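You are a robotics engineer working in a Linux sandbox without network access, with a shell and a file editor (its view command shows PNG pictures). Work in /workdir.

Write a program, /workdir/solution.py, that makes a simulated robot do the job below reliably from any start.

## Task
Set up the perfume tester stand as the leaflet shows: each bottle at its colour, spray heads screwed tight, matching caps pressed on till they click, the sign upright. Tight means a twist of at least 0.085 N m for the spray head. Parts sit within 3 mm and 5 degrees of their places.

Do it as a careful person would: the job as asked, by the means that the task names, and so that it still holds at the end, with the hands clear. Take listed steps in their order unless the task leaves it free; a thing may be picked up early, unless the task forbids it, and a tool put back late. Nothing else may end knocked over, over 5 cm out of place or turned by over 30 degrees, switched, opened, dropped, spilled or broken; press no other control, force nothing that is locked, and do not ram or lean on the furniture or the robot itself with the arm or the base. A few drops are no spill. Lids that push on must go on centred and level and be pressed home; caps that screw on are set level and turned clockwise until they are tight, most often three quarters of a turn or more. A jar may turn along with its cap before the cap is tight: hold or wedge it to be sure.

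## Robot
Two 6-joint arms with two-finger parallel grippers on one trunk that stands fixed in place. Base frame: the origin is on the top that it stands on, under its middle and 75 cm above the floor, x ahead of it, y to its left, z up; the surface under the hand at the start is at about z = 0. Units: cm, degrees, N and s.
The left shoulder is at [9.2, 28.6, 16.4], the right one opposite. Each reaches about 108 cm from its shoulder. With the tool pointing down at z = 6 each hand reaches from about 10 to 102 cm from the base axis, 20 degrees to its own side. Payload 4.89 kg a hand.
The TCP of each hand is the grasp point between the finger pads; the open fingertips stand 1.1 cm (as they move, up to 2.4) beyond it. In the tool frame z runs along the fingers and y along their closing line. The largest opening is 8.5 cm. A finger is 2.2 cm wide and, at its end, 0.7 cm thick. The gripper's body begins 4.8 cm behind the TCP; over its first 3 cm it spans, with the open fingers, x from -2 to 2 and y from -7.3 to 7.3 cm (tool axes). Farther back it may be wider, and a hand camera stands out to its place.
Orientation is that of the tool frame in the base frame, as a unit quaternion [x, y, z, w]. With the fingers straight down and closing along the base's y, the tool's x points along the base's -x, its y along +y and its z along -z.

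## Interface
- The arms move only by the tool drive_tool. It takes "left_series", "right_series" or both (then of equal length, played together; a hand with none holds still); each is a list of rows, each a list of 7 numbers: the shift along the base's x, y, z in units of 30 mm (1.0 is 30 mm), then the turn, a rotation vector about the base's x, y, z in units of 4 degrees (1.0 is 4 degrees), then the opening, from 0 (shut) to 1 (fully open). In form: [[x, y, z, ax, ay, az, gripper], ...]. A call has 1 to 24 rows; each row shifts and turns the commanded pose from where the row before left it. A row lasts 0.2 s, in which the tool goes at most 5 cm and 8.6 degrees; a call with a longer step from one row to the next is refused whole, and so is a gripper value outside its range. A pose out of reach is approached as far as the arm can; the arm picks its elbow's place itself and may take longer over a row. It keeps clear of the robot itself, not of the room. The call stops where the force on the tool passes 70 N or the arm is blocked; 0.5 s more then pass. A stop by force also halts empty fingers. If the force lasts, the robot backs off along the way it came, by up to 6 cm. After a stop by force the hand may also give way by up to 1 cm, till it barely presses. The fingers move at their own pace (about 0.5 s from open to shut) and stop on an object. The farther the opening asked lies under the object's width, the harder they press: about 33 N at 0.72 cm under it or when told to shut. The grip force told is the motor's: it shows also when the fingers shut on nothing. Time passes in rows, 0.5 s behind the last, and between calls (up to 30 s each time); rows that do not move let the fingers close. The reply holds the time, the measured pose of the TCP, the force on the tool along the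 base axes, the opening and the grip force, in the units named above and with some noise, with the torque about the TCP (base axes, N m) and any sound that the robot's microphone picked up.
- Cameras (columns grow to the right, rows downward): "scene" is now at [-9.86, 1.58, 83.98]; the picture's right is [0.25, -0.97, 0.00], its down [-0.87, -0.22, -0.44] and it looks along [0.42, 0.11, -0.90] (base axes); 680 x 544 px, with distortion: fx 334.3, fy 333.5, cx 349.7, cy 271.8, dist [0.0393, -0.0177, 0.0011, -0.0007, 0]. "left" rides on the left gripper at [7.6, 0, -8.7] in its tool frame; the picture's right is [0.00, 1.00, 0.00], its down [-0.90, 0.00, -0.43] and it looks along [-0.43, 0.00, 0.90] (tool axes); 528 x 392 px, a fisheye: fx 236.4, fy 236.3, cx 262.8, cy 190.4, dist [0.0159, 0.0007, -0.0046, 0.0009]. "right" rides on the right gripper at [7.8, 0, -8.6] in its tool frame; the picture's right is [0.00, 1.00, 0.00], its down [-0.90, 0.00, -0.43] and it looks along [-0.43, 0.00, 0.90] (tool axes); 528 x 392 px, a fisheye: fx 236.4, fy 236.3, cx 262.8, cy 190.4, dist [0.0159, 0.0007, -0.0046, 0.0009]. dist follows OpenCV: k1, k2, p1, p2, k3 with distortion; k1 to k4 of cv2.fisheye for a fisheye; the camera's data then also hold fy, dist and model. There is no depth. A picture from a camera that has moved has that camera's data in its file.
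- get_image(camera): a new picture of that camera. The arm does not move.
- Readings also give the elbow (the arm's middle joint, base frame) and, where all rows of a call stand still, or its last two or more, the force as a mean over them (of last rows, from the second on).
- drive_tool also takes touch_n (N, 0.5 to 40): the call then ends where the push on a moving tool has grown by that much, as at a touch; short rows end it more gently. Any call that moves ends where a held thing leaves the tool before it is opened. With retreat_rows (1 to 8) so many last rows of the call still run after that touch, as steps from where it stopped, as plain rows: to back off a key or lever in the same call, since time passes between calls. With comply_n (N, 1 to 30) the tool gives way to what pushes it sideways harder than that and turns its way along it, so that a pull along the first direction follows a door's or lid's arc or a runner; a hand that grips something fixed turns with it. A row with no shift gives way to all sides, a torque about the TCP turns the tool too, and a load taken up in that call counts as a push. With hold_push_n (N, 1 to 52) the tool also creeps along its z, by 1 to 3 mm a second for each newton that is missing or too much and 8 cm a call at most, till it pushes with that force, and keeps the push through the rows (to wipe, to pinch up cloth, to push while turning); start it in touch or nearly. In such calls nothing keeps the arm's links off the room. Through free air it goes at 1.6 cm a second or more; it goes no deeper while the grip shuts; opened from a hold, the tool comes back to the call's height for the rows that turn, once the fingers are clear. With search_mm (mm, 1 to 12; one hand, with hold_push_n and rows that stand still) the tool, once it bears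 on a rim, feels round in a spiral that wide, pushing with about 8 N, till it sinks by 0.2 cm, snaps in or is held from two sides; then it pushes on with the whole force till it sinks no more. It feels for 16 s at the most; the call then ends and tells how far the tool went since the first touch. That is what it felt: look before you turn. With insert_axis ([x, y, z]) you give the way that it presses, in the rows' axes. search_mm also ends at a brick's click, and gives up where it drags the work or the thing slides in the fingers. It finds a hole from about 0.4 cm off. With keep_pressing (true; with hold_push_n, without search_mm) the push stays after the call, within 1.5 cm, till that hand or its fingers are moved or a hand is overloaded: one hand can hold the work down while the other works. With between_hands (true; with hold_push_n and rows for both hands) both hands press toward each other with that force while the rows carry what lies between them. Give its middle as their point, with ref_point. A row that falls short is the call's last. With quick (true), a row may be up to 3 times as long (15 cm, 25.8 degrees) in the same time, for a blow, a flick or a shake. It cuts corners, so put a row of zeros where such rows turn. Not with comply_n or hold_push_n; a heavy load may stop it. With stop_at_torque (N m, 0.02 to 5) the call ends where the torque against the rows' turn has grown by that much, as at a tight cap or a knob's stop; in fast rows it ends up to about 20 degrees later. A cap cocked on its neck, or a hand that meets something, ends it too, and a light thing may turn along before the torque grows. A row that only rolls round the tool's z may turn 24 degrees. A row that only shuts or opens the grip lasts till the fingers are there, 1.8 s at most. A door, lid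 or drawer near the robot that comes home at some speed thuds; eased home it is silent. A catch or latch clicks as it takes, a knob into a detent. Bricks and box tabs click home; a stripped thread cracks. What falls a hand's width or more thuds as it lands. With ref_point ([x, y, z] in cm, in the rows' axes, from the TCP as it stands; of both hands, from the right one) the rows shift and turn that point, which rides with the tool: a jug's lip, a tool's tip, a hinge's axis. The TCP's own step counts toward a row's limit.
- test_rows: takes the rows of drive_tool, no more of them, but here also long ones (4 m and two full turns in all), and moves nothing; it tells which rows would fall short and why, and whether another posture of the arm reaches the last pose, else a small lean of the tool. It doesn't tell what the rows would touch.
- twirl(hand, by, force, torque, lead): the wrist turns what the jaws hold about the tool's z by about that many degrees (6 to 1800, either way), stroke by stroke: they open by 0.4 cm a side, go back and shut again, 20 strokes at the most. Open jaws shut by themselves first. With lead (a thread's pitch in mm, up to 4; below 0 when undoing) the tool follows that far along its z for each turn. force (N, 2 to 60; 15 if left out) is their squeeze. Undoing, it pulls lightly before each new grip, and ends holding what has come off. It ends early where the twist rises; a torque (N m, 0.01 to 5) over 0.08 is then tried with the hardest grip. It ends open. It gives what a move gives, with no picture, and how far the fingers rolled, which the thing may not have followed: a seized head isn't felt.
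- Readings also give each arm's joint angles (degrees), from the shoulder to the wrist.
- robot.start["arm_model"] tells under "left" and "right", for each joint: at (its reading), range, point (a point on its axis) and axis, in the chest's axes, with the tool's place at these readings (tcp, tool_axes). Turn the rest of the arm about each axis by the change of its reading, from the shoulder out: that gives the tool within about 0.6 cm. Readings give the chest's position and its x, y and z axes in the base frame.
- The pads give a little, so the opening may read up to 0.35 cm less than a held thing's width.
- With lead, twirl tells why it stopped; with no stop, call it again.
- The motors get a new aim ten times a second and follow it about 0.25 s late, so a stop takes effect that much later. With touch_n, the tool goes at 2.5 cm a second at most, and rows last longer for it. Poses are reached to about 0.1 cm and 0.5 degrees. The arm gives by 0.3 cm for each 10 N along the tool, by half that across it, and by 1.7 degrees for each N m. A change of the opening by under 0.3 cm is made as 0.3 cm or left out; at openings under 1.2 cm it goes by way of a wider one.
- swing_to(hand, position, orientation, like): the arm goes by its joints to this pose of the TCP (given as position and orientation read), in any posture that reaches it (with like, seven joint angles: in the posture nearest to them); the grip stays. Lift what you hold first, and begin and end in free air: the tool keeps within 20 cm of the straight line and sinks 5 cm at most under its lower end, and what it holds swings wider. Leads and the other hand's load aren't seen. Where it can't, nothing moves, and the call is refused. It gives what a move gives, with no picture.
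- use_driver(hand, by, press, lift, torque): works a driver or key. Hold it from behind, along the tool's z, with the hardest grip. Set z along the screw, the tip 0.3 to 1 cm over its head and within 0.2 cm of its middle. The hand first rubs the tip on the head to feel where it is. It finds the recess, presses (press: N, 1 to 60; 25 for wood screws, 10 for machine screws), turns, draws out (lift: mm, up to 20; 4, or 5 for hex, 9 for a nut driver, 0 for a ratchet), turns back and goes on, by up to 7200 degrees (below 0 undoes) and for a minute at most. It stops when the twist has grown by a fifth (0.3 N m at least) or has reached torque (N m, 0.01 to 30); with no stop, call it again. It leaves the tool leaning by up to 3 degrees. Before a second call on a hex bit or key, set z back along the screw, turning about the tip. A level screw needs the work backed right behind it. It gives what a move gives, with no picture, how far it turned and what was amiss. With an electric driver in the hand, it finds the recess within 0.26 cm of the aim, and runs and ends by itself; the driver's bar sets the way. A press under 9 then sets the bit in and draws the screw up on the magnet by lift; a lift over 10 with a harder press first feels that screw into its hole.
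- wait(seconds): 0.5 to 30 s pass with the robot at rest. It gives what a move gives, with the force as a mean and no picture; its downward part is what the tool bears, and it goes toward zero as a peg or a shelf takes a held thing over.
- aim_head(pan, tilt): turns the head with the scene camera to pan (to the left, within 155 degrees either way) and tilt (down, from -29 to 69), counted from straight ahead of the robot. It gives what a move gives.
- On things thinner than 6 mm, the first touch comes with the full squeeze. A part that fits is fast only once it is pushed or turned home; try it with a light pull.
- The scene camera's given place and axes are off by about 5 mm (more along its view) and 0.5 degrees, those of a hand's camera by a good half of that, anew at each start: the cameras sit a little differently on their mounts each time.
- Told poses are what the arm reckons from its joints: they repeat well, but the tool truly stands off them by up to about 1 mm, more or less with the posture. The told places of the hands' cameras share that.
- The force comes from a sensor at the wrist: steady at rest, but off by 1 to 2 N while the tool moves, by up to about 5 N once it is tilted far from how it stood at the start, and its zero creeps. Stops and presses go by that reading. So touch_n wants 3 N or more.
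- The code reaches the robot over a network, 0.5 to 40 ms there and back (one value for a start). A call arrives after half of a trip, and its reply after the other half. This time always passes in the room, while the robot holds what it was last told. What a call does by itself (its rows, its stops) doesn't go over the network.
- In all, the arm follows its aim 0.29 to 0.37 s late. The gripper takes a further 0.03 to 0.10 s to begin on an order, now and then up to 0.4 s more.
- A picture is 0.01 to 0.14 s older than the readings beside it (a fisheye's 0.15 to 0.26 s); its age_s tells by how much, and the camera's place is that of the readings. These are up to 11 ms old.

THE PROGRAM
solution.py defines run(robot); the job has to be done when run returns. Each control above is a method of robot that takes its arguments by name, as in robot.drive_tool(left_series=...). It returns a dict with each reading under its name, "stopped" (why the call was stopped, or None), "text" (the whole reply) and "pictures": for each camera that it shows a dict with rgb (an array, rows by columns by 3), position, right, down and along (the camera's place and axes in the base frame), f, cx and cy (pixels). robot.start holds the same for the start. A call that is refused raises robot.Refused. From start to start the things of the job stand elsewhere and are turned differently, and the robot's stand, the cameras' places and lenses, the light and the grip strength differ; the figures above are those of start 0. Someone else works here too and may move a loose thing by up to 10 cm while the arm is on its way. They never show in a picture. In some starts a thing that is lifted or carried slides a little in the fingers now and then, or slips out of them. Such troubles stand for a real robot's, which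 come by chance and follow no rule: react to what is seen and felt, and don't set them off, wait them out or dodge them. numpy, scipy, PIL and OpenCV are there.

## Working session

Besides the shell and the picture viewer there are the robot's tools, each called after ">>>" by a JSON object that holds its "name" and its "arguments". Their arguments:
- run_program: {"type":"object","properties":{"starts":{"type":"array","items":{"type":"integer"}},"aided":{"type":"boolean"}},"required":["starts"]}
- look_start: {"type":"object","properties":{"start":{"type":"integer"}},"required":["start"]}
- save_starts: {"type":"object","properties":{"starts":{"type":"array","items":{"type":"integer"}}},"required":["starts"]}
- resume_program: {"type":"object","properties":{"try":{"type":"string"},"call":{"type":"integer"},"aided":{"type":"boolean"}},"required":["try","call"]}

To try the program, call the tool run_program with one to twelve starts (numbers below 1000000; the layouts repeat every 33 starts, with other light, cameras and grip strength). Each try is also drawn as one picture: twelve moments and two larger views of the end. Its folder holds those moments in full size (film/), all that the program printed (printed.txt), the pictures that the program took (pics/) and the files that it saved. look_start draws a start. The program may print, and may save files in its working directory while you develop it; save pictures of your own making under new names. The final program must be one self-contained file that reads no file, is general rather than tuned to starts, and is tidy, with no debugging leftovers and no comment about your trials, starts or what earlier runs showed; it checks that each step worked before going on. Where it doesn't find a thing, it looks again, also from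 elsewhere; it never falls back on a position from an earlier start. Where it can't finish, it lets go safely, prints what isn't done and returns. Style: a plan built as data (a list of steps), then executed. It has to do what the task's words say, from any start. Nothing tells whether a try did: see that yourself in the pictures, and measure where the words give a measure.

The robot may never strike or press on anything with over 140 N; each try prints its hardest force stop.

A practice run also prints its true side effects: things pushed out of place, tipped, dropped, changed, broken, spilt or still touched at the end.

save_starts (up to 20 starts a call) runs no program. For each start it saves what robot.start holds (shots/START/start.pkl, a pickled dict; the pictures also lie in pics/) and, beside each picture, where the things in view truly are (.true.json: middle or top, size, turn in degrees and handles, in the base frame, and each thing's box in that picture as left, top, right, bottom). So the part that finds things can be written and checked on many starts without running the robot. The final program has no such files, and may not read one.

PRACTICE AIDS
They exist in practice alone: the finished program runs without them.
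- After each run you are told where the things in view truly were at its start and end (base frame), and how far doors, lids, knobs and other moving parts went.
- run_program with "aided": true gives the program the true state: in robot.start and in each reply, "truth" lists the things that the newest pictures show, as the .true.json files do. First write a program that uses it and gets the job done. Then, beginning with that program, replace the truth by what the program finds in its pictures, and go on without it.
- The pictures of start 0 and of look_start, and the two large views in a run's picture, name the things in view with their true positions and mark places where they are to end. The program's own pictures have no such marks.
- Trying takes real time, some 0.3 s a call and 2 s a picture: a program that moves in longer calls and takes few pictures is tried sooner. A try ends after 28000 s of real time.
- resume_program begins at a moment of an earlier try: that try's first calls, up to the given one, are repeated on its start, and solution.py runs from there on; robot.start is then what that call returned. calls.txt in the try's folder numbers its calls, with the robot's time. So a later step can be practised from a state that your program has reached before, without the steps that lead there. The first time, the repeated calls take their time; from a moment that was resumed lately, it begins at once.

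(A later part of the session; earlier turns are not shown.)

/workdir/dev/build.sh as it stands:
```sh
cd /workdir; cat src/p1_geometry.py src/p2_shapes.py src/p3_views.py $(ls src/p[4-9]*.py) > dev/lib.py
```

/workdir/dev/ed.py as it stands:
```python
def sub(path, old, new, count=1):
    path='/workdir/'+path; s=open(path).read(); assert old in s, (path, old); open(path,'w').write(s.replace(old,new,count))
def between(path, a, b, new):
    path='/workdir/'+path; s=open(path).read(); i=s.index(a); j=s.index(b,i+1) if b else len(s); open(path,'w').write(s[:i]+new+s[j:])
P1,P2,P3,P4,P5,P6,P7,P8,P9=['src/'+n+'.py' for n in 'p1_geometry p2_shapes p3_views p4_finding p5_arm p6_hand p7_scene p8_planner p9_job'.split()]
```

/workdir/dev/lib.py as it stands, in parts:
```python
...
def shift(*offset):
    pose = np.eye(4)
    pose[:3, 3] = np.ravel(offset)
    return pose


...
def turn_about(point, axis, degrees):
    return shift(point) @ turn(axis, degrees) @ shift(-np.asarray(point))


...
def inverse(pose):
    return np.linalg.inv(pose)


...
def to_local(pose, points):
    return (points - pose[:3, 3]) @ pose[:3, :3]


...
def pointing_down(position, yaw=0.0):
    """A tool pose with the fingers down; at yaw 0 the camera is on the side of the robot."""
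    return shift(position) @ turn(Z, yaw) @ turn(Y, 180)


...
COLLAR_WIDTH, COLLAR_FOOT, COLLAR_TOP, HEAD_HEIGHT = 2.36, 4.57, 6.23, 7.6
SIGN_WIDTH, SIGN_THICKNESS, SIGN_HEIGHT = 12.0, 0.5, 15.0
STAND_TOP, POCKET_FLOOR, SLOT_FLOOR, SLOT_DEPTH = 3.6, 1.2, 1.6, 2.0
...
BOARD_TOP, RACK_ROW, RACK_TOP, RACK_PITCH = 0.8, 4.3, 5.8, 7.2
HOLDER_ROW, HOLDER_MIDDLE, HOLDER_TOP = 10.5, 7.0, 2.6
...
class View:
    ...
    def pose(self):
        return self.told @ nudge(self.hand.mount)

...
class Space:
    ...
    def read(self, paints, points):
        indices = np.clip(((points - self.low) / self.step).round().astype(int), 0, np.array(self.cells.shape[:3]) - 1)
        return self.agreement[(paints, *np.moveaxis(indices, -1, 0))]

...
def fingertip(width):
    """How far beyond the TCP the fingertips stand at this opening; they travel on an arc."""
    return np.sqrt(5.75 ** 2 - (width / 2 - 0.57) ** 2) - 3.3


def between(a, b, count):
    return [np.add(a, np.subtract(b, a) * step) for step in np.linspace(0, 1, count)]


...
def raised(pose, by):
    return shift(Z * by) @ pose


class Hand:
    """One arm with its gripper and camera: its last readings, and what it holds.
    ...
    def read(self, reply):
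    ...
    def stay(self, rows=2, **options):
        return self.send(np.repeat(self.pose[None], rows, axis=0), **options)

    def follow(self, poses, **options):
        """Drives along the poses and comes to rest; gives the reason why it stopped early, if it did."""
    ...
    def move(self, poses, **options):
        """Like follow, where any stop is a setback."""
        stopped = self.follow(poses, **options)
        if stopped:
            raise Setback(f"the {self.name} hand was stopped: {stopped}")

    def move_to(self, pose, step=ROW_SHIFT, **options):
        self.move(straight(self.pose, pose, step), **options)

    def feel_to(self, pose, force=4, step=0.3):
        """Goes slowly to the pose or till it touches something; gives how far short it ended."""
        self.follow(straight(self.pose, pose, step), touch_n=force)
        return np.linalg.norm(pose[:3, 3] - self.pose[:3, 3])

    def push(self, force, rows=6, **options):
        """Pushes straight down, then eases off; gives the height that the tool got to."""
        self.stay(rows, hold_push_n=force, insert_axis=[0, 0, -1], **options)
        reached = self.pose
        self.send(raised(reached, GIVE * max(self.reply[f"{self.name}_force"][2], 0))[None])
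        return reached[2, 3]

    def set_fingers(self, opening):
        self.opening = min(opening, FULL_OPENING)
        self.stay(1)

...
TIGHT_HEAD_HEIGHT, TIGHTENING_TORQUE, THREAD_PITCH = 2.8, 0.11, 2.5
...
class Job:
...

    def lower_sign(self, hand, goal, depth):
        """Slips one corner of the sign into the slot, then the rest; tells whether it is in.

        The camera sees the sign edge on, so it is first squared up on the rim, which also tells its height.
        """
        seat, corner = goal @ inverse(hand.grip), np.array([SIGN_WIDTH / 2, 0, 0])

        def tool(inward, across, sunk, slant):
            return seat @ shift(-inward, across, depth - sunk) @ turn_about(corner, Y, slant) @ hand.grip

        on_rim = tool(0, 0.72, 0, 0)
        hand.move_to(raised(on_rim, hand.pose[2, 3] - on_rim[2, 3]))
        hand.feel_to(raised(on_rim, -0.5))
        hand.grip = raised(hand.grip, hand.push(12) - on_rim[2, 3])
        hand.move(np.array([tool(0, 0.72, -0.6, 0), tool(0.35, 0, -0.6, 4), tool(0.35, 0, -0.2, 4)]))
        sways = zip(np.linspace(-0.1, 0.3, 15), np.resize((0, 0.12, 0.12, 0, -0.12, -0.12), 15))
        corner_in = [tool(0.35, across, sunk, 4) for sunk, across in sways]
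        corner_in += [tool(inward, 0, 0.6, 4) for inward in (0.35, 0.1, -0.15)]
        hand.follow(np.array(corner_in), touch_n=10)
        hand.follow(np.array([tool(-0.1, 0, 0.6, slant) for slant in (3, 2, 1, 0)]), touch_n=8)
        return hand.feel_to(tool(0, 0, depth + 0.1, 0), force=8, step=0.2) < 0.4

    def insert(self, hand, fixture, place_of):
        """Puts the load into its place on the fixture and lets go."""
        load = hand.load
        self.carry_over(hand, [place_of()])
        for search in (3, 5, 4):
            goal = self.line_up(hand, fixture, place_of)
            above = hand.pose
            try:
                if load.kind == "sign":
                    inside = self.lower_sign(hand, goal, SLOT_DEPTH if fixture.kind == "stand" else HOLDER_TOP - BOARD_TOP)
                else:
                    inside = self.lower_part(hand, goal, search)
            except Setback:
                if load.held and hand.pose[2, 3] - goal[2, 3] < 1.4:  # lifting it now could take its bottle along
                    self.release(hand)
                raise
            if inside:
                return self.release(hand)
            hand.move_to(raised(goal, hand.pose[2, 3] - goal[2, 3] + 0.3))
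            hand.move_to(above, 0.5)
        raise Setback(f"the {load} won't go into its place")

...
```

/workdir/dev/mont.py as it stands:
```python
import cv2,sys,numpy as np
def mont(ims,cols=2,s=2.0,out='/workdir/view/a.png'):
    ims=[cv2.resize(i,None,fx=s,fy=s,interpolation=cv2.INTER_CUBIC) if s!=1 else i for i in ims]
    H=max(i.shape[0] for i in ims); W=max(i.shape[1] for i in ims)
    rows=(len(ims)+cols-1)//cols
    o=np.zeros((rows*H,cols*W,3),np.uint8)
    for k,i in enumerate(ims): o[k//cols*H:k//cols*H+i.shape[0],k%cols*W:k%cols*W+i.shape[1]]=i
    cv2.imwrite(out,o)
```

```bash
cd /workdir && python - <<'E'
import sys; sys.path.insert(0,'dev')
from ed import *
between(P9,'    def lower_sign(','    def insert(','''    def lower_sign(self, hand, goal, depth, search):
        """Slips one corner of the sign into the slot, slides it so many mm past its place to the slot's end, and lowers the rest.

        The camera sees the sign edge on, so it is first squared up on the rim, which also tells its height.
        Tells whether it is in.
        """
        seat, corner = goal @ inverse(hand.grip), np.array([SIGN_WIDTH / 2, 0, 0])
        first, last = search / 10 + 0.1, -search / 10

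        def tool(inward, across, sunk, slant):
            return seat @ shift(-inward, across, depth - sunk) @ turn_about(corner, Y, slant) @ hand.grip

        on_rim = tool(0, 0.72, 0, 0)
        hand.move_to(raised(on_rim, hand.pose[2, 3] - on_rim[2, 3]))
        hand.feel_to(raised(on_rim, -0.5))
        hand.grip = raised(hand.grip, hand.push(12) - on_rim[2, 3])
        hand.move(np.array([tool(0, 0.72, -0.6, 0), tool(first, 0, -0.6, 4), tool(first, 0, -0.2, 4)]))
        sways = zip(np.linspace(-0.1, 0.3, 15), np.resize((0, 0.12, 0.12, 0, -0.12, -0.12), 15))
        corner_in = [tool(first, across, sunk, 4) for sunk, across in sways]
        corner_in += [tool(inward, 0, 0.6, 4) for inward in np.linspace(first, last, 5)]
        hand.follow(np.array(corner_in), touch_n=10)
        hand.follow(np.array([tool(last + 0.05, 0, 0.6, slant) for slant in (3, 2, 1, 0)]), touch_n=8)
        return hand.feel_to(tool(0, 0, depth + 0.1, 0), force=8, step=0.2) < 0.4

''')
sub(P9,'''                    inside = self.lower_sign(hand, goal, SLOT_DEPTH if fixture.kind == "stand" else HOLDER_TOP - BOARD_TOP)
''','''                    depth = SLOT_DEPTH if fixture.kind == "stand" else HOLDER_TOP - BOARD_TOP
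                    inside = self.lower_sign(hand, goal, depth, search)
''')
sub(P9,'''        """Slips one corner of the sign into the slot, slides it so many mm past its place to the slot's end, and lowers the rest.

        The camera sees the sign edge on, so it is first squared up on the rim, which also tells its height.
        Tells whether it is in.
''','''        """Slips one corner of the sign into the slot, then the rest; tells whether it is in.

        The camera sees the sign edge on, so it is first squared up on the rim, which also tells its height.
        The corner then seeks the slot's end, up to so many mm beyond where that should be.
''')
E
sh dev/build.sh; cp dev/final_v4.py solution.py; awk 'length>128' dev/lib.py; diff dev/final_v4.py dev/lib.py | head -60; grep -n "SEAT_HEIGHTS =\|CAP_HEIGHT =\|CAP_WIDTH,\|COLLAR_FOOT," dev/lib.py | head; cat dev/capstat.py | head -30; grep -n twirl runs/040_start4060/calls.txt; grep -n twirl runs/040_start4027/calls.txt;  tail -3 runs/040_start4060/calls.txt
```

```text
1726c1726
<     def lower_sign(self, hand, goal, depth):
---
>     def lower_sign(self, hand, goal, depth, search):
1729a1730
>         The corner then seeks the slot's end, up to so many mm beyond where that should be.
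1731a1733
>         first, last = search / 10 + 0.1, -search / 10
1740c1742
<         hand.move(np.array([tool(0, 0.72, -0.6, 0), tool(0.35, 0, -0.6, 4), tool(0.35, 0, -0.2, 4)]))
---
>         hand.move(np.array([tool(0, 0.72, -0.6, 0), tool(first, 0, -0.6, 4), tool(first, 0, -0.2, 4)]))
1742,1743c1744,1745
<         corner_in = [tool(0.35, across, sunk, 4) for sunk, across in sways]
<         corner_in += [tool(inward, 0, 0.6, 4) for inward in (0.35, 0.1, -0.15)]
---
>         corner_in = [tool(first, across, sunk, 4) for sunk, across in sways]
>         corner_in += [tool(inward, 0, 0.6, 4) for inward in np.linspace(first, last, 5)]
1745c1747
<         hand.follow(np.array([tool(-0.1, 0, 0.6, slant) for slant in (3, 2, 1, 0)]), touch_n=8)
---
>         hand.follow(np.array([tool(last + 0.05, 0, 0.6, slant) for slant in (3, 2, 1, 0)]), touch_n=8)
1757c1759,1760
<                     inside = self.lower_sign(hand, goal, SLOT_DEPTH if fixture.kind == "stand" else HOLDER_TOP - BOARD_TOP)
---
>                     depth = SLOT_DEPTH if fixture.kind == "stand" else HOLDER_TOP - BOARD_TOP
>                     inside = self.lower_sign(hand, goal, depth, search)
91:CAP_WIDTH, CAP_HEIGHT = 3.27, 3.8
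92:COLLAR_WIDTH, COLLAR_FOOT, COLLAR_TOP, HEAD_HEIGHT = 2.36, 4.57, 6.23, 7.6
97:SEAT_HEIGHTS = {"bottle": POCKET_FLOOR, "head": 3.4, "cap": 7.43}
219:    shape.cylinder(0, COLLAR_FOOT, 0.16, "grey", ends=(-1,))
220:    shape.cylinder(COLLAR_FOOT, COLLAR_TOP, COLLAR_WIDTH / 2, "grey")
658:    return any(np.linalg.norm((place - head.pose)[:2] @ (0, 0, COLLAR_FOOT, 1)) < 0.8 for place in places)
1426:    "bottle": (BOTTLE_WIDTH, 4.9, 0.8), "cap": (CAP_WIDTH, 2.5, 0.45), "head": (COLLAR_WIDTH, 5.3, 0.4)}
1463:            found += end_pinches(COLLAR_FOOT, HEAD_HEIGHT, 0.45, 1.8, aside=aside)
import sys,glob,re
for f in sorted(glob.glob('/workdir/runs/%s*/trace.txt'%sys.argv[1])):
    L=open(f).read().split('\n'); out=[]
    for i,l in enumerate(L):
        m=re.match(r'  take \w+ \w+ cap.*lean (\d+)/(\d+) .* g\[(.*)\]',l)
        if m and int(m[2])<=15:
            gz=float(m[3].split()[2]); s='%s:'%m[2]
            for k in L[i+1:i+25]:
                g=re.search(r'grip .* d \[(.*?)\].* err \[(.*?)\]',k)
                if g: s+=' dz%s e%s'%(g[1].split()[2],g[2].split()[2])
                t=re.search(r"\{'(touch_n|hold_push_n)': 12.*?z(\S+)",k)
                if t: s+=' %s%.2f'%(t[1][0].upper(),float(t[2])-gz)
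                if k.startswith('  let go'): s+=' ->'+k.split(',')[-1][:4]; break
            out.append(s)
    print(f.split('/')[-2][4:],' | '.join(out))
125:125 291.6 s twirl
126:126 326.8 s twirl
150:150 392.6 s twirl
151:151 427.0 s twirl
176:176 503.7 s twirl
177:177 539.2 s twirl
236:236 699.2 s twirl
237:237 733.9 s twirl
145:145 340.3 s twirl
146:146 374.6 s twirl
168:168 440.0 s twirl
169:169 475.9 s twirl
194:194 551.2 s twirl
195:195 586.0 s twirl
232:232 696.6 s twirl
233:233 732.8 s twirl
395 1020.7 s drive_tool
396 1020.7 s get_image
397 1023.9 s drive_tool
```

```bash
cd /workdir && for s in 4046 4049; do echo == $s; awk '{printf "%s:%s:%s ", $1, int($2), substr($4,1,1)}' runs/040_start$s/calls.txt | cut -c1-2600; echo; ls runs/040_start$s/pics/*_left.png | xargs -n1 basename | cut -d_ -f1 | tr '\n' ' '; echo; done
```

```text
== 4046
1:1:d 2:6:d 3:9:d 4:10:d 5:12:d 6:14:d 7:14:g 8:15:d 9:17:d 10:19:d 11:19:g 12:20:d 13:22:d 14:24:d 15:24:g 16:25:d 17:28:d 18:30:d 19:30:g 20:31:d 21:33:d 22:33:g 23:34:d 24:37:d 25:37:g 26:38:d 27:41:d 28:41:g 29:55:d 30:57:d 31:57:g 32:61:d 33:61:g 34:65:d 35:65:g 36:94:d 37:94:g 38:96:d 39:99:d 40:100:d 41:102:d 42:104:d 43:107:d 44:107:g 45:108:d 46:112:d 47:113:d 48:115:d 49:123:d 50:123:g 51:125:d 52:128:d 53:130:d 54:132:d 55:133:d 56:139:d 57:139:g 58:140:d 59:141:d 60:143:d 61:144:d 62:146:d 63:151:d 64:151:g 65:154:d 66:156:d 67:158:d 68:160:d 69:161:d 70:167:d 71:168:d 72:168:g 73:169:d 74:170:d 75:173:d 76:174:d 77:176:d 78:180:d 79:180:g 80:182:d 81:185:d 82:187:d 83:189:d 84:190:d 85:193:d 86:193:g 87:194:d 88:198:d 89:199:d 90:201:d 91:203:d 92:203:g 93:205:d 94:208:d 95:210:d 96:212:d 97:213:d 98:216:d 99:216:g 100:217:d 101:221:d 102:222:d 103:224:d 104:227:d 105:227:g 106:229:d 107:232:d 108:233:d 109:235:d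 110:237:d 111:240:d 112:240:g 113:241:d 114:245:d 115:246:d 116:248:d 117:252:d 118:252:g 119:254:d 120:257:d 121:258:d 122:260:d 123:262:d 124:265:d 125:265:g 126:266:d 127:272:d 128:273:d 129:275:d 130:277:d 131:278:d 132:278:g 133:279:d 134:282:d 135:283:d 136:285:d 137:314:t 138:349:t 139:351:d 140:362:d 141:362:g 142:363:d 143:365:d 144:368:d 145:369:d 146:371:d 147:372:d 148:373:d 149:377:d 150:377:g 151:379:d 152:379:g 153:381:d 154:381:g 155:384:d 156:384:g 157:386:d 158:386:g 159:388:d 160:388:g 161:391:d 162:391:g 163:410:d 164:410:g 165:412:d 166:415:d 167:416:d 168:418:d 169:420:d 170:425:d 171:425:g 172:426:d 173:428:d 174:430:d 175:431:d 176:433:d 177:445:d 178:447:d 179:447:g 180:450:d 181:453:d 182:454:d 183:457:d 184:458:d 185:463:d 186:463:g 187:464:d 188:469:d 189:471:d 190:472:d 191:474:d 192:477:d 193:477:g 194:478:d 195:481:d 196:482:d 197:483:d 198:504:t 199:541:t 200:543:d 201:552:d 202:552:g 203:554:d 204:557:d 205:561:d 206:564:d 207:565:d 208:567:d 209:569:d 210:574:d 211:576:d 212:576:g 213:577:d 214:578:d 215:580:d 216:581:d 217:583:d 218:594:d 219:594:g 220:597:d 221:600:d 222:601:d 223:603:d 224:605:d 225:610:d 226:610:g 227:611:d 228:616:d 229:618:d 230:619:d 231:620:d 232:624:d 233:624:g 234:625:d 235:628:d 236:629:d 237:630:d 238:650:t 239:686:t 240:688:d 241:693:d 242:695:d 243:695:g 244:697:d 245:700:d 246:706:d 247:707:d 248:707:g 249:719:d 250:719:g 251:722:d 252:725:d 253:726:d 254:728:d 255:730:d 256:735:d 257:740:d 258:742:d 259:742:g 260:743:d 261:745:d 262:747:d 263:748:d 264:749:d 265:759:d 266:759:g 267:762:d 268:765:d 269:766:d 270:768:d 271:770:d 272:774:d 273:774:g 274:776:d 275:781:d 

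000 009 014 019 024 027 031 034 038 041 043 046 055 063 072 080 090 098 106 113 121 128 136 143 151 159 170 180 182 184 186 188 191 193 196 203 212 220 227 238 249 256 264 271 283 288 290 300 307 315 322 332 340 348 358 365 371 380 388 394 403 410 417 427 434 449 458 467 477 486 495 504 513 523 532 535 537 539 541 543 545 547 
== 4049
1:1:d 2:6:d 3:10:d 4:11:d 5:13:d 6:15:d 7:15:g 8:16:d 9:18:d 10:20:d 11:20:g 12:21:d 13:23:d 14:25:d 15:25:g 16:26:d 17:28:d 18:31:d 19:31:g 20:32:d 21:34:d 22:34:g 23:35:d 24:37:d 25:37:g 26:39:d 27:41:d 28:41:g 29:56:d 30:58:d 31:58:g 32:62:d 33:62:g 34:66:d 35:66:g 36:92:d 37:92:g 38:93:d 39:96:d 40:98:d 41:100:d 42:101:d 43:106:d 44:106:g 45:107:d 46:109:d 47:129:d 48:130:d 49:131:d 50:133:d 51:139:d 52:139:g 53:141:d 54:143:d 55:145:d 56:147:d 57:149:d 58:154:d 59:155:d 60:155:g 61:157:d 62:158:d 63:160:d 64:161:d 65:163:d 66:167:d 67:167:g 68:169:d 69:172:d 70:173:d 71:175:d 72:176:d 73:179:d 74:179:g 75:180:d 76:183:d 77:184:d 78:186:d 79:189:d 80:189:g 81:191:d 82:194:d 83:195:d 84:197:d 85:199:d 86:202:d 87:202:g 88:203:d 89:206:d 90:207:d 91:209:d 92:213:d 93:213:g 94:214:d 95:217:d 96:219:d 97:221:d 98:222:d 99:225:d 100:227:d 101:231:d 102:231:g 103:233:d 104:233:g 105:235:d 106:235:g 107:238:d 108:238:g 109:240:d 110:240:g 111:242:d 112:242:g 113:245:d 114:245:g 115:255:d 116:255:g 117:257:d 118:260:d 119:262:d 120:264:d 121:265:d 122:267:d 123:267:g 124:268:d 125:270:d 126:277:d 127:278:d 128:279:d 129:281:d 130:285:d 131:285:g 132:287:d 133:290:d 134:291:d 135:293:d 136:295:d 137:298:d 138:298:g 139:299:d 140:305:d 141:306:d 142:307:d 143:309:d 144:311:d 145:311:g 146:312:d 147:315:d 148:316:d 149:317:d 150:345:t 151:381:t 152:383:d 153:395:d 154:395:g 155:396:d 156:399:d 157:401:d 158:402:d 159:404:d 160:405:d 161:408:d 162:408:g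 163:410:d 164:410:g 165:413:d 166:413:g 167:415:d 168:415:g 169:417:d 170:417:g 171:420:d 172:420:g 173:423:d 174:423:g 175:434:d 176:434:g 177:436:d 178:439:d 179:440:d 180:441:d 181:442:d 182:445:d 183:445:g 184:447:d 185:447:g 186:450:d 187:450:g 188:452:d 189:452:g 190:454:d 191:454:g 192:457:d 193:457:g 194:459:d 195:459:g 196:478:d 197:478:g 198:480:d 199:483:d 200:484:d 201:486:d 202:488:d 203:492:d 204:492:g 205:494:d 206:495:d 207:497:d 208:498:d 209:500:d 210:511:d 211:511:g 212:514:d 213:517:d 214:518:d 215:520:d 216:522:d 217:527:d 218:528:d 219:528:g 220:529:d 221:535:d 222:536:d 223:537:d 224:539:d 225:542:d 226:542:g 227:543:d 228:546:d 229:547:d 230:548:d 231:576:t 232:604:t 233:606:d 234:620:d 235:622:d 236:622:g 237:624:d 238:626:d 239:628:d 240:630:d 241:631:d 242:636:d 243:636:g 244:637:d 245:638:d 246:640:d 247:641:d 248:643:d 249:657:d 250:662:d 251:662:g 252:666:d 253:668:d 254:670:d 255:672:d 256:673:d 257:678:d 258:681:d 259:681:g 260:682:d 261:687:d 262:689:d 263:690:d 264:691:d 265:694:d 266:695:g 267:696:d 268:698:d 269:699:d 270:700:d 271:720:t 272:754:t 273:756:d 274:767:d 275:767:g 

000 009 014 019 024 028 031 035 039 042 044 047 056 066 076 084 092 099 107 114 124 126 128 131 133 135 137 140 147 157 164 172 183 192 194 196 198 200 202 204 207 214 216 218 220 222 224 227 229 237 245 253 261 273 280 289 297 305 315 322 330 337 344 361 363 365 367 369 371 373 375 382 384 386 388 390 392 395 397 404 411 422 430 436 445 452 458 467 475 483 493 500 508 516 525 539 548 557 567 576 585 589 591 593 595 597 599 601 
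```

```bash
cd /workdir && cat > dev/t_4060.py <<'E'

def run(robot):
    np.set_printoptions(suppress=True, linewidth=200, precision=2)
    hand = Hand.__new__(Hand); hand.robot, hand.name, hand.touched, hand.load = robot, "left", None, None; hand.read(robot.start)
    hand.opening = 0
    def caps():
        return {t['name']: t for t in robot.get_image(camera="left")['truth'] if 'cap' in t['name'] or 'head' in t['name']}
    hand.move_to(pointing_down((33, 0, 30)))
    T = caps()
    for n, t in T.items(): print(n, t['centre'], t['tilt'], t['foot_top_z'])
    for n in ('pink tester cap', 'yellow tester cap'):
        x, y, _ = T[n]['centre']
        tool = pointing_down((x, y, 11.23 + fingertip(0)), 75)
        hand.move_to(raised(tool, 14)); hand.move_to(raised(tool, 2), 1.5)
        hand.feel_to(raised(tool, -0.3)); z0 = hand.pose[2, 3]
        hand.stay(6, hold_push_n=52, insert_axis=[0, 0, -1]); print(n, 'touch', z0, 'pushed', hand.pose[2, 3], hand.reply['left_force'], 'heard', hand.reply.get('heard'))
        hand.move_to(raised(tool, 14), 1.5)
    for n, t in caps().items(): print(n, t['centre'], t['tilt'], t['foot_top_z'])
E
cat dev/lib.py dev/t_4060.py > solution.py; python -c "import solution"
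cat > /tmp/m.py <<'E'
import sys,glob,cv2
sys.path.insert(0,'dev')
from mont import mont
ims=[]
for s,n in ((4046,159),(4046,170),(4046,180),(4046,196),(4049,114),(4049,147),(4049,183),(4049,207),(4049,229)):
    i=cv2.imread(f'runs/040_start{s}/pics/{n:03d}_left.png')
    cv2.putText(i,f'{s} {n}',(4,14),0,0.5,(0,0,255),1)
    ims.append(i)
mont(ims,cols=3,s=1)
E
python /tmp/m.py
```

```text
(no output)
```

>>> {"name": "resume_program", "arguments": {"try": "040_start4060", "call": 396, "aided": true}}

```text
start 4060: the program crashed; ended at 1036 s after 7 calls; force stops 0; side effects: none; picture: runs/044_start4060/film.png
truly, at the start (base frame, cm): tester stand middle [29.1, -10.3, 1.8], turned -105.0 degrees; pink rose tester middle [28.0, 20.4, 4.6], turned -90.0 degrees; yellow lemon tester middle [29.2, 44.1, 1.8], turned -87.0 degrees; blue ocean tester middle [31.4, 12.3, 4.6], turned 12.0 degrees; green mint tester middle [29.4, 26.0, 4.6], turned 65.0 degrees; scent sign middle [40.6, 31.0, 8.3], turned -90.0 degrees; spray head middle [34.0, 38.4, 4.8], turned -101.0 degrees; pink tester cap middle [21.5, 26.4, 2.7], turned 81.0 degrees; spray head middle [34.8, 27.6, 5.0], turned -90.0 degrees; yellow tester cap middle [20.2, 6.1, 1.6], turned -171.0 degrees; spray head middle [34.8, 20.4, 5.0], turned -90.0 degrees; blue tester cap middle [22.8, 38.4, 2.7], turned -180.0 degrees; spray head middle [37.3, 10.8, 2.0], turned 147.0 degrees; green tester cap middle [19.8, 19.2, 2.7], turned 57.0 degrees; perfume bottle trigger middle [66.2, -13.8, 2.9], turned to -0.0 degrees (shut 0.0, open 16.0); perfume spray bottle middle [62.9, -20.7, 2.9], turned 173.0 degrees
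truly, at the end (base frame, cm): tester stand middle [29.1, -10.3, 1.8], turned -105.0 degrees; pink rose tester middle [30.4, -0.7, 5.0], turned -15.0 degrees; yellow lemon tester middle [28.7, -6.9, 5.0], turned -15.0 degrees; blue ocean tester middle [27.1, -13.1, 5.0], turned -104.0 degrees; green mint tester middle [25.6, -19.3, 5.0], turned -15.0 degrees; scent sign middle [33.4, -11.4, 9.1], turned -105.0 degrees; pink tester cap middle [30.4, -0.8, 9.4], turned 40.0 degrees; yellow tester cap middle [28.7, -6.9, 9.3], turned -63.0 degrees; blue tester cap middle [27.1, -13.1, 9.3], turned 150.0 degrees; green tester cap middle [25.6, -19.3, 9.3], turned 33.0 degrees; tester stand leaflet middle [55.3, 16.0, 13.3], turned -89.0 degrees; tester parts board middle [30.5, 24.0, 2.9], turned -90.0 degrees
truly, parts that move: perfume bottle trigger turns from 0 (shut) to 16 (open) degrees: -0 at the start, -0 to -0 on the way, -0 at the end
spray head [25.6, -19.3, 6.6] 0 [2.8, 10.4]
pink tester cap [30.4, -0.7, 9.4] 0 [7.5, 11.3]
yellow tester cap [28.7, -6.9, 9.3] 0 [7.4, 11.2]
blue tester cap [27.1, -13.1, 9.3] 0 [7.4, 11.2]
green tester cap [25.6, -19.3, 9.3] 0 [7.4, 11.2]
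pink tester cap touch 13.77 pushed 13.74 [-5.3, 7.9, 51.6] heard None
Traceback (most recent call last):
  File "solution.py", line 1993, in run
    hand.move_to(raised(tool, 14), 1.5)
    ~~~~~~~~~~~~^^^^^^^^^^^^^^^^^^^^^^^
  File "solution.py", line 1017, in move_to
    self.move(straight(self.pose, pose, step), **options)
    ~~~~~~~~~^^^^^^^^^^^^^^^^^^^^^^^^^^^^^^^^^^^^^^^^^^^^
  File "solution.py", line 1014, in move
    raise Setback(f"the {self.name} hand was stopped: {stopped}")
<run_path>.Setback: the left hand was stopped: it fell short
```

View /workdir/view/a.png

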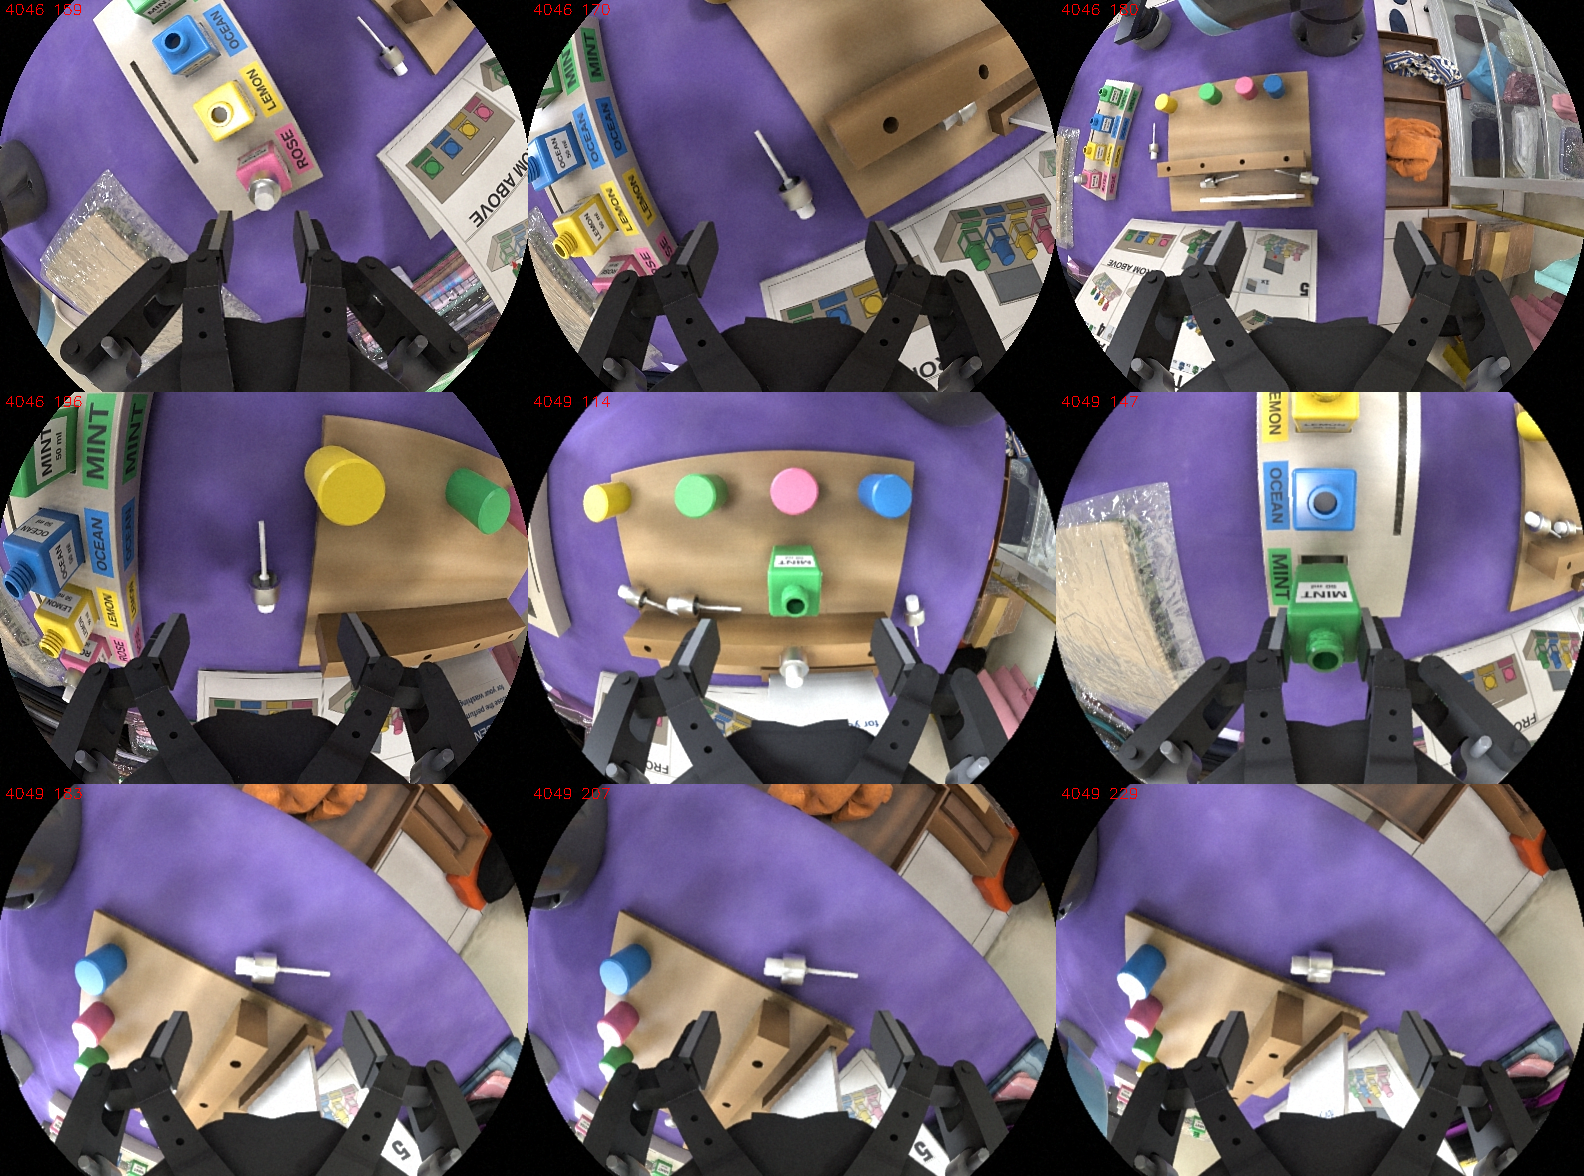

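```bash
cd /workdir && cat > dev/t_4060.py <<'E'

def run(robot):
    np.set_printoptions(suppress=True, linewidth=200, precision=2)
    short = lambda r: ' | '.join(l for l in r['text'].split('\n') if not l.startswith(('right_', 'chest', 'head pan', 'left_joint', 'left_elbow')))
    print(short(robot.start))
    def heads():
        return [(t['name'], t['centre'], t['yaw'], t['tilt'], t['foot_top_z']) for t in robot.get_image(camera="left")['truth'] if ('head' in t['name'] or 'pink rose' in t['name']) and t['centre'][1] < 2]
    print(heads())
    for k in range(2):
        r = robot.twirl(hand="left", by=360, force=15, torque=TIGHTENING_TORQUE, lead=THREAD_PITCH)
        print(short(r)); print(heads())
E
cat dev/lib.py dev/t_4060.py > solution.py; python -c "import solution"; sed -n 112,130p runs/040_start4060/calls.txt | tr '\n' ';'
```

```text
112 244.1 s drive_tool;113 244.1 s get_image;114 245.3 s drive_tool;115 250.6 s drive_tool;116 251.7 s drive_tool;117 252.8 s drive_tool;118 254.6 s drive_tool;119 256.1 s drive_tool;120 256.1 s get_image;121 257.3 s drive_tool;122 260.3 s drive_tool;123 261.4 s drive_tool;124 262.4 s drive_tool;125 291.6 s twirl;126 326.8 s twirl;127 328.6 s drive_tool;128 332.4 s drive_tool;129 332.5 s get_image;130 334.3 s drive_tool;
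```

>>> {"name": "resume_program", "arguments": {"try": "040_start4060", "call": 126, "aided": true}}

```text
start 4060: the program ran to its end; ended at 350 s after 5 calls; force stops 0; side effects: none; picture: runs/045_start4060/film.png
truly, at the start (base frame, cm): tester stand middle [29.1, -10.3, 1.8], turned -105.0 degrees; pink rose tester middle [28.0, 20.4, 4.6], turned -90.0 degrees; yellow lemon tester middle [29.2, 44.1, 1.8], turned -87.0 degrees; blue ocean tester middle [31.4, 12.3, 4.6], turned 12.0 degrees; green mint tester middle [29.4, 26.0, 4.6], turned 65.0 degrees; scent sign middle [40.6, 31.0, 8.3], turned -90.0 degrees; spray head middle [34.0, 38.4, 4.8], turned -101.0 degrees; pink tester cap middle [21.5, 26.4, 2.7], turned 81.0 degrees; spray head middle [34.8, 27.6, 5.0], turned -90.0 degrees; yellow tester cap middle [20.2, 6.1, 1.6], turned -171.0 degrees; spray head middle [34.8, 20.4, 5.0], turned -90.0 degrees; blue tester cap middle [22.8, 38.4, 2.7], turned -180.0 degrees; spray head middle [37.3, 10.8, 2.0], turned 147.0 degrees; green tester cap middle [19.8, 19.2, 2.7], turned 57.0 degrees; perfume bottle trigger middle [66.2, -13.8, 2.9], turned to -0.0 degrees (shut 0.0, open 16.0); perfume spray bottle middle [62.9, -20.7, 2.9], turned 173.0 degrees
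truly, at the end (base frame, cm): tester stand middle [29.1, -10.3, 1.8], turned -105.0 degrees; pink rose tester middle [30.3, -0.7, 5.0], turned -13.0 degrees; yellow lemon tester middle [28.7, -6.9, 5.0], turned -15.0 degrees; blue ocean tester middle [27.1, -13.0, 5.0], turned -105.0 degrees; green mint tester middle [25.5, -19.3, 5.0], turned -15.0 degrees; scent sign middle [40.6, 31.0, 8.3], turned -90.0 degrees; spray head middle [34.0, 38.4, 4.8], turned -102.0 degrees; pink tester cap middle [21.5, 26.4, 2.7], turned 81.0 degrees; spray head middle [34.8, 27.6, 5.0], turned -90.0 degrees; yellow tester cap middle [20.2, 6.1, 1.6], turned -171.0 degrees; spray head middle [30.3, -0.7, 6.6], turned -115.0 degrees; blue tester cap middle [22.8, 38.4, 2.7], turned -180.0 degrees; spray head middle [37.3, 10.8, 2.0], turned 147.0 degrees; green tester cap middle [19.8, 19.2, 2.7], turned 57.0 degrees; tester parts board middle [30.5, 24.0, 2.9], turned -90.0 degrees; tester stand leaflet middle [55.3, 16.0, 13.3], turned -89.0 degrees
truly, parts that move: perfume bottle trigger turns from 0 (shut) to 16 (open) degrees: -0 at the start, -0 to -0 on the way, -0 at the end
time: 326.8 | left_position: [30.35, -0.78, 10.21] | left_orientation: [0.341, 0.94, -0.001, -0.003] | left_force: [-0.2, 0.3, 0.3] | left_mean force: [-0.01, 0.07, 0.39] | left_torque: [-0.06, -0.04, 0.02] | left_width: 3.56 | left_grip_force: 0.0 | fingers rolled: 331.0 | strokes: 5 | stopped: the twist at the wrist rose to the torque asked for
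[('pink rose tester', [30.3, -0.7, 5.0], -13.0, 0, [1.2, 8.8]), ('spray head', [30.3, -0.7, 6.6], -113.0, 0, [2.8, 10.4])]
time: 338.4 | left_position: [30.37, -0.78, 10.21] | left_orientation: [0.412, 0.911, 0.0, -0.002] | left_force: [-0.1, 0.3, 0.4] | left_mean force: [0.04, 0.23, 0.35] | left_torque: [-0.03, -0.01, 0.0] | left_width: 3.56 | left_grip_force: 0.1 | fingers rolled: 1.0 | strokes: 2 | stopped: the twist at the wrist rose to the torque asked for
[('pink rose tester', [30.3, -0.7, 5.0], -13.0, 0, [1.2, 8.8]), ('spray head', [30.3, -0.7, 6.6], -115.0, 0, [2.8, 10.4])]
time: 349.7 | left_position: [30.37, -0.78, 10.22] | left_orientation: [0.473, 0.881, 0.0, -0.002] | left_force: [0.5, -0.1, 0.6] | left_mean force: [0.3, 0.18, 0.36] | left_torque: [0.02, 0.06, 0.02] | left_width: 3.6 | left_grip_force: 0.0 | fingers rolled: 0.0 | strokes: 2 | stopped: the twist at the wrist rose to the torque asked for
[('pink rose tester', [30.3, -0.7, 5.0], -13.0, 0, [1.2, 8.8]), ('spray head', [30.3, -0.7, 6.6], -115.0, 0, [2.8, 10.4])]
```

```bash
cd /workdir && cat > dev/t_4046.py <<'E'

def run(robot):
    np.set_printoptions(suppress=True, linewidth=200, precision=2)
    hand = Hand.__new__(Hand); hand.robot, hand.name, hand.touched, hand.load = robot, "left", None, None; hand.read(robot.start)
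    hand.opening = hand.width
    def show(tag):
        T = [t for t in robot.get_image(camera="left")['truth'] if 'head' in t['name']]
        t = min(T, key=lambda t: np.linalg.norm(np.array(t['centre']) - hand.pose[:3, 3]))
        print(tag, 'w', hand.width, 'F', hand.reply['left_force'], 'tcp', hand.pose[:3, 3], 'head', t['centre'], t['yaw'], t['tilt'], t['foot_top_z'], 'in tool', to_local(hand.pose, np.array(t['centre'])))
    print(robot.start['stopped'], 'axes', hand.pose[:3, :3].T.tolist().__repr__()[:0], hand.pose[:3, :3].T.ravel(), 'tip', fingertip(COLLAR_WIDTH))
    show('start')
    for w in (2.8, 2.4, 2.0, 0):
        if w < hand.width: hand.set_fingers(w); show(w)
    hand.stay(3); show('stay')
E
cat dev/lib.py dev/t_4046.py > solution.py; python -c "import solution"
```

```text
(no output)
```

>>> {"name": "resume_program", "arguments": {"try": "040_start4046", "call": 145, "aided": true}}

```text
start 4046: the program ran to its end; ended at 371 s after 3 calls; force stops 0; side effects: none; picture: runs/046_start4046/film.png
truly, at the start (base frame, cm): tester stand middle [26.2, -9.7, 1.8], turned 162.0 degrees; pink rose tester middle [27.6, 20.4, 4.6], turned -88.0 degrees; yellow lemon tester middle [25.9, 44.5, 1.8], turned -159.0 degrees; blue ocean tester middle [27.9, 13.2, 4.6], turned -88.0 degrees; green mint tester middle [27.3, 27.5, 4.6], turned -88.0 degrees; scent sign middle [39.6, 31.5, 8.3], turned -88.0 degrees; spray head middle [36.4, 36.2, 2.0], turned 166.0 degrees; pink tester cap middle [20.6, 27.3, 2.7], turned -88.0 degrees; spray head middle [34.1, 27.8, 5.0], turned -88.0 degrees; yellow tester cap middle [21.4, 9.8, 2.7], turned -30.0 degrees; spray head middle [36.9, 22.1, 2.0], turned 12.0 degrees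; blue tester cap middle [20.7, 32.4, 2.7], turned -76.0 degrees; spray head middle [35.9, 6.2, 1.2], turned 89.0 degrees; green tester cap middle [20.9, 20.1, 2.7], turned -88.0 degrees; perfume bottle trigger middle [66.2, -13.8, 2.9], turned to -0.0 degrees (shut 0.0, open 16.0); perfume spray bottle middle [62.9, -20.7, 2.9], turned 173.0 degrees
truly, at the end (base frame, cm): tester stand middle [26.2, -9.7, 1.8], turned 162.0 degrees; pink rose tester middle [35.7, -11.5, 5.0], turned -106.0 degrees; yellow lemon tester middle [29.6, -9.5, 5.0], turned -18.0 degrees; blue ocean tester middle [23.5, -7.6, 5.0], turned -108.0 degrees; green mint tester middle [17.4, -5.6, 5.0], turned -107.0 degrees; scent sign middle [39.6, 31.5, 8.3], turned -88.0 degrees; pink tester cap middle [20.6, 27.3, 2.7], turned -88.0 degrees; spray head middle [35.7, -11.5, 6.6], turned -123.0 degrees; yellow tester cap middle [21.4, 9.8, 2.7], turned -30.0 degrees; spray head middle [36.9, 22.1, 2.0], turned 12.0 degrees; blue tester cap middle [20.7, 32.4, 2.7], turned -76.0 degrees; spray head middle [28.5, 5.9, 1.2], turned 93.0 degrees; green tester cap middle [20.9, 20.1, 2.7], turned -88.0 degrees; tester parts board middle [29.9, 24.0, 2.9], turned -88.0 degrees; tester stand leaflet middle [55.2, 18.4, 13.3], turned -91.0 degrees; perfume bottle trigger middle [66.2, -13.8, 2.9], turned to -0.0 degrees (shut 0.0, open 16.0)
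truly, parts that move: perfume bottle trigger turns from 0 (shut) to 16 (open) degrees: -0 at the start, -0 to -0 on the way, -0 at the end
None axes  [-0.97  0.01  0.26  0.01  1.    0.   -0.26  0.01 -0.97] tip 2.417551923682023
start w 0.0 F [-0.3, -0.7, 0.7] tcp [37.88  6.12  2.86] head [28.5, 5.9, 1.2] 93.0 89 [-0.6, 2.9] in tool [ 8.63 -0.32  4.02]
stay w 0.0 F [-0.6, -0.8, 0.7] tcp [37.88  6.13  2.86] head [28.5, 5.9, 1.2] 93.0 89 [-0.6, 2.9] in tool [ 8.63 -0.33  4.02]
```

>>> {"name": "resume_program", "arguments": {"try": "040_start4049", "call": 157, "aided": true}}

```text
start 4049: the program ran to its end; ended at 402 s after 3 calls; force stops 0; side effects: pt spray0 is still touched; pt spray0 does not stay where it was left; picture: runs/047_start4049/film.png
truly, at the start (base frame, cm): tester stand middle [23.3, -10.5, 1.8], turned -10.0 degrees; pink rose tester middle [28.0, 20.4, 4.6], turned -90.0 degrees; yellow lemon tester middle [29.7, 44.7, 1.8], turned 65.0 degrees; blue ocean tester middle [28.0, 13.2, 4.6], turned -90.0 degrees; green mint tester middle [28.0, 27.6, 4.6], turned -90.0 degrees; scent sign middle [40.6, 31.0, 8.3], turned -90.0 degrees; spray head middle [35.2, 41.7, 1.2], turned -67.0 degrees; pink tester cap middle [21.3, 27.6, 2.7], turned -90.0 degrees; spray head middle [34.8, 27.6, 5.0], turned -90.0 degrees; yellow tester cap middle [20.6, 10.4, 2.7], turned 7.0 degrees; spray head middle [32.1, 18.8, 2.0], turned -4.0 degrees; blue tester cap middle [21.3, 34.8, 2.7], turned -90.0 degrees; spray head middle [31.7, 12.4, 2.0], turned -21.0 degrees; green tester cap middle [21.3, 20.4, 2.7], turned -90.0 degrees; tester stand leaflet middle [55.8, 16.1, 13.3], turned -88.0 degrees; perfume bottle trigger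 middle [66.2, -13.8, 2.9], turned to -0.0 degrees (shut 0.0, open 16.0)
truly, at the end (base frame, cm): tester stand middle [23.3, -10.4, 1.8], turned -10.0 degrees; pink rose tester middle [13.7, -9.9, 5.0], turned 171.0 degrees; yellow lemon tester middle [20.0, -11.0, 5.0], turned -100.0 degrees; blue ocean tester middle [26.3, -12.2, 5.0], turned -101.0 degrees; green mint tester middle [32.5, -13.3, 5.0], turned -101.0 degrees; scent sign middle [40.6, 31.0, 8.3], turned -90.0 degrees; spray head middle [35.2, 41.7, 1.9], turned -67.0 degrees; pink tester cap middle [21.3, 27.6, 2.7], turned -90.0 degrees; spray head middle [13.7, -9.9, 6.6], turned -145.0 degrees; yellow tester cap middle [20.6, 10.4, 2.7], turned 7.0 degrees; spray head middle [32.1, 18.8, 2.0], turned -4.0 degrees; blue tester cap middle [21.3, 34.8, 2.7], turned -90.0 degrees; spray head middle [31.7, 12.4, 2.0], turned -21.0 degrees; green tester cap middle [21.3, 20.4, 2.7], turned -90.0 degrees; tester parts board middle [30.5, 24.0, 2.9], turned -90.0 degrees; tester stand leaflet middle [55.8, 16.1, 13.3], turned -88.0 degrees
truly, parts that move: perfume bottle trigger turns from 0 (shut) to 16 (open) degrees: -0 at the start, -0 to -0 on the way, -0 at the end
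None axes  [-0.39  0.92  0.    0.92  0.39 -0.   -0.    0.   -1.  ] tip 2.417551923682023
start w 0.0 F [3.9, 1.7, 14.4] tcp [34.16 41.29  5.04] head [35.2, 41.7, 1.9] -67.0 109 [-0.4, 4.3] in tool [-0.04  1.13  3.14]
stay w 0.0 F [4.1, 1.8, 13.8] tcp [34.16 41.29  5.03] head [35.2, 41.7, 1.9] -67.0 108 [-0.4, 4.2] in tool [-0.04  1.13  3.13]
```

```bash
cd /workdir && sh dev/build.sh && cp dev/lib.py solution.py && cp dev/lib.py dev/final_v5.py && python -c "import solution" && grep -c "^def run" solution.py && awk 'length>128' solution.py | wc -l; grep -n "open(\|truth\|imwrite\|pickle" solution.py; diff dev/final_v4.py solution.py | grep -c '^[<>]'; tail -22 solution.py
```

```text
1
0
15
                self.scene.park(hand)


def run(robot):
    job, setbacks, troubled = Job(robot), dict.fromkeys(PLAN, 0), False
    while step := next((step for step in PLAN if step not in job.done), None):
        try:
            if troubled:
                job.recover()
                troubled = False
            else:
                getattr(job, step.action)(step)
                job.done.add(step)
        except TROUBLES as setback:
            print(f"{step}: {setback}")
            setbacks[step] += 1
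            troubled = True
            if setbacks[step] >= TRIES_PER_STEP:
                break
    job.finish()
    undone = [str(step) for step in PLAN if step not in job.done]
    print("Not done: " + ", ".join(undone) if undone else "The tester stand is set up.")
```

>>> {"name": "run_program", "arguments": {"starts": [4037]}}

```text
start 4037: the program ran to its end; ended at 1120 s after 427 calls; force stops 0; side effects: none; picture: runs/048_start4037/film.png
truly, at the start (base frame, cm): tester stand middle [29.8, -13.9, 1.8], turned 5.0 degrees; pink rose tester middle [28.0, 20.4, 4.6], turned -90.0 degrees; yellow lemon tester middle [28.0, 34.8, 4.6], turned -90.0 degrees; blue ocean tester middle [27.8, 7.7, 3.8], turned -90.0 degrees; green mint tester middle [28.0, 27.6, 4.6], turned -90.0 degrees; scent sign middle [40.5, 31.0, 8.3], turned -90.0 degrees; spray head middle [34.8, 34.8, 5.0], turned -90.0 degrees; pink tester cap middle [21.3, 27.6, 2.7], turned -90.0 degrees; spray head middle [37.5, 28.0, 2.0], turned -175.0 degrees; yellow tester cap middle [21.3, 13.2, 2.7], turned -90.0 degrees; spray head middle [37.6, 20.9, 2.0], turned 158.0 degrees; blue tester cap middle [21.3, 34.8, 2.7], turned -90.0 degrees; spray head middle [37.6, 6.4, 1.1], turned -144.0 degrees; green tester cap middle [21.3, 20.4, 2.7], turned -90.0 degrees; tester stand leaflet middle [55.9, 18.9, 13.3], turned -90.0 degrees; perfume bottle trigger middle [66.2, -13.8, 2.9], turned to -0.0 degrees (shut 0.0, open 16.0)
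truly, at the end (base frame, cm): tester stand middle [29.8, -13.9, 1.8], turned 5.0 degrees; pink rose tester middle [20.3, -15.9, 5.0], turned -175.0 degrees; yellow lemon tester middle [26.7, -15.3, 5.0], turned -84.0 degrees; blue ocean tester middle [33.1, -14.8, 5.0], turned -84.0 degrees; green mint tester middle [39.5, -14.3, 5.0], turned -84.0 degrees; scent sign middle [29.5, -9.6, 9.1], turned 5.0 degrees; pink tester cap middle [20.3, -15.9, 9.3], turned -147.0 degrees; yellow tester cap middle [26.7, -15.3, 9.3], turned -113.0 degrees; blue tester cap middle [33.1, -14.8, 9.3], turned 60.0 degrees; green tester cap middle [39.5, -14.3, 9.3], turned -112.0 degrees; tester stand leaflet middle [55.9, 18.9, 13.3], turned -90.0 degrees; folded sweatshirt middle [87.4, 28.6, 13.8], turned -101.0 degrees
truly, parts that move: perfume bottle trigger turns from 0 (shut) to 16 (open) degrees: -0 at the start, -0 to -0 on the way, -0 at the end
seat the green spray head: the fingers shut to 0.0 cm on the spray head
seat the green spray head: the fingers met something on their way to the spray head
The tester stand is set up.
```

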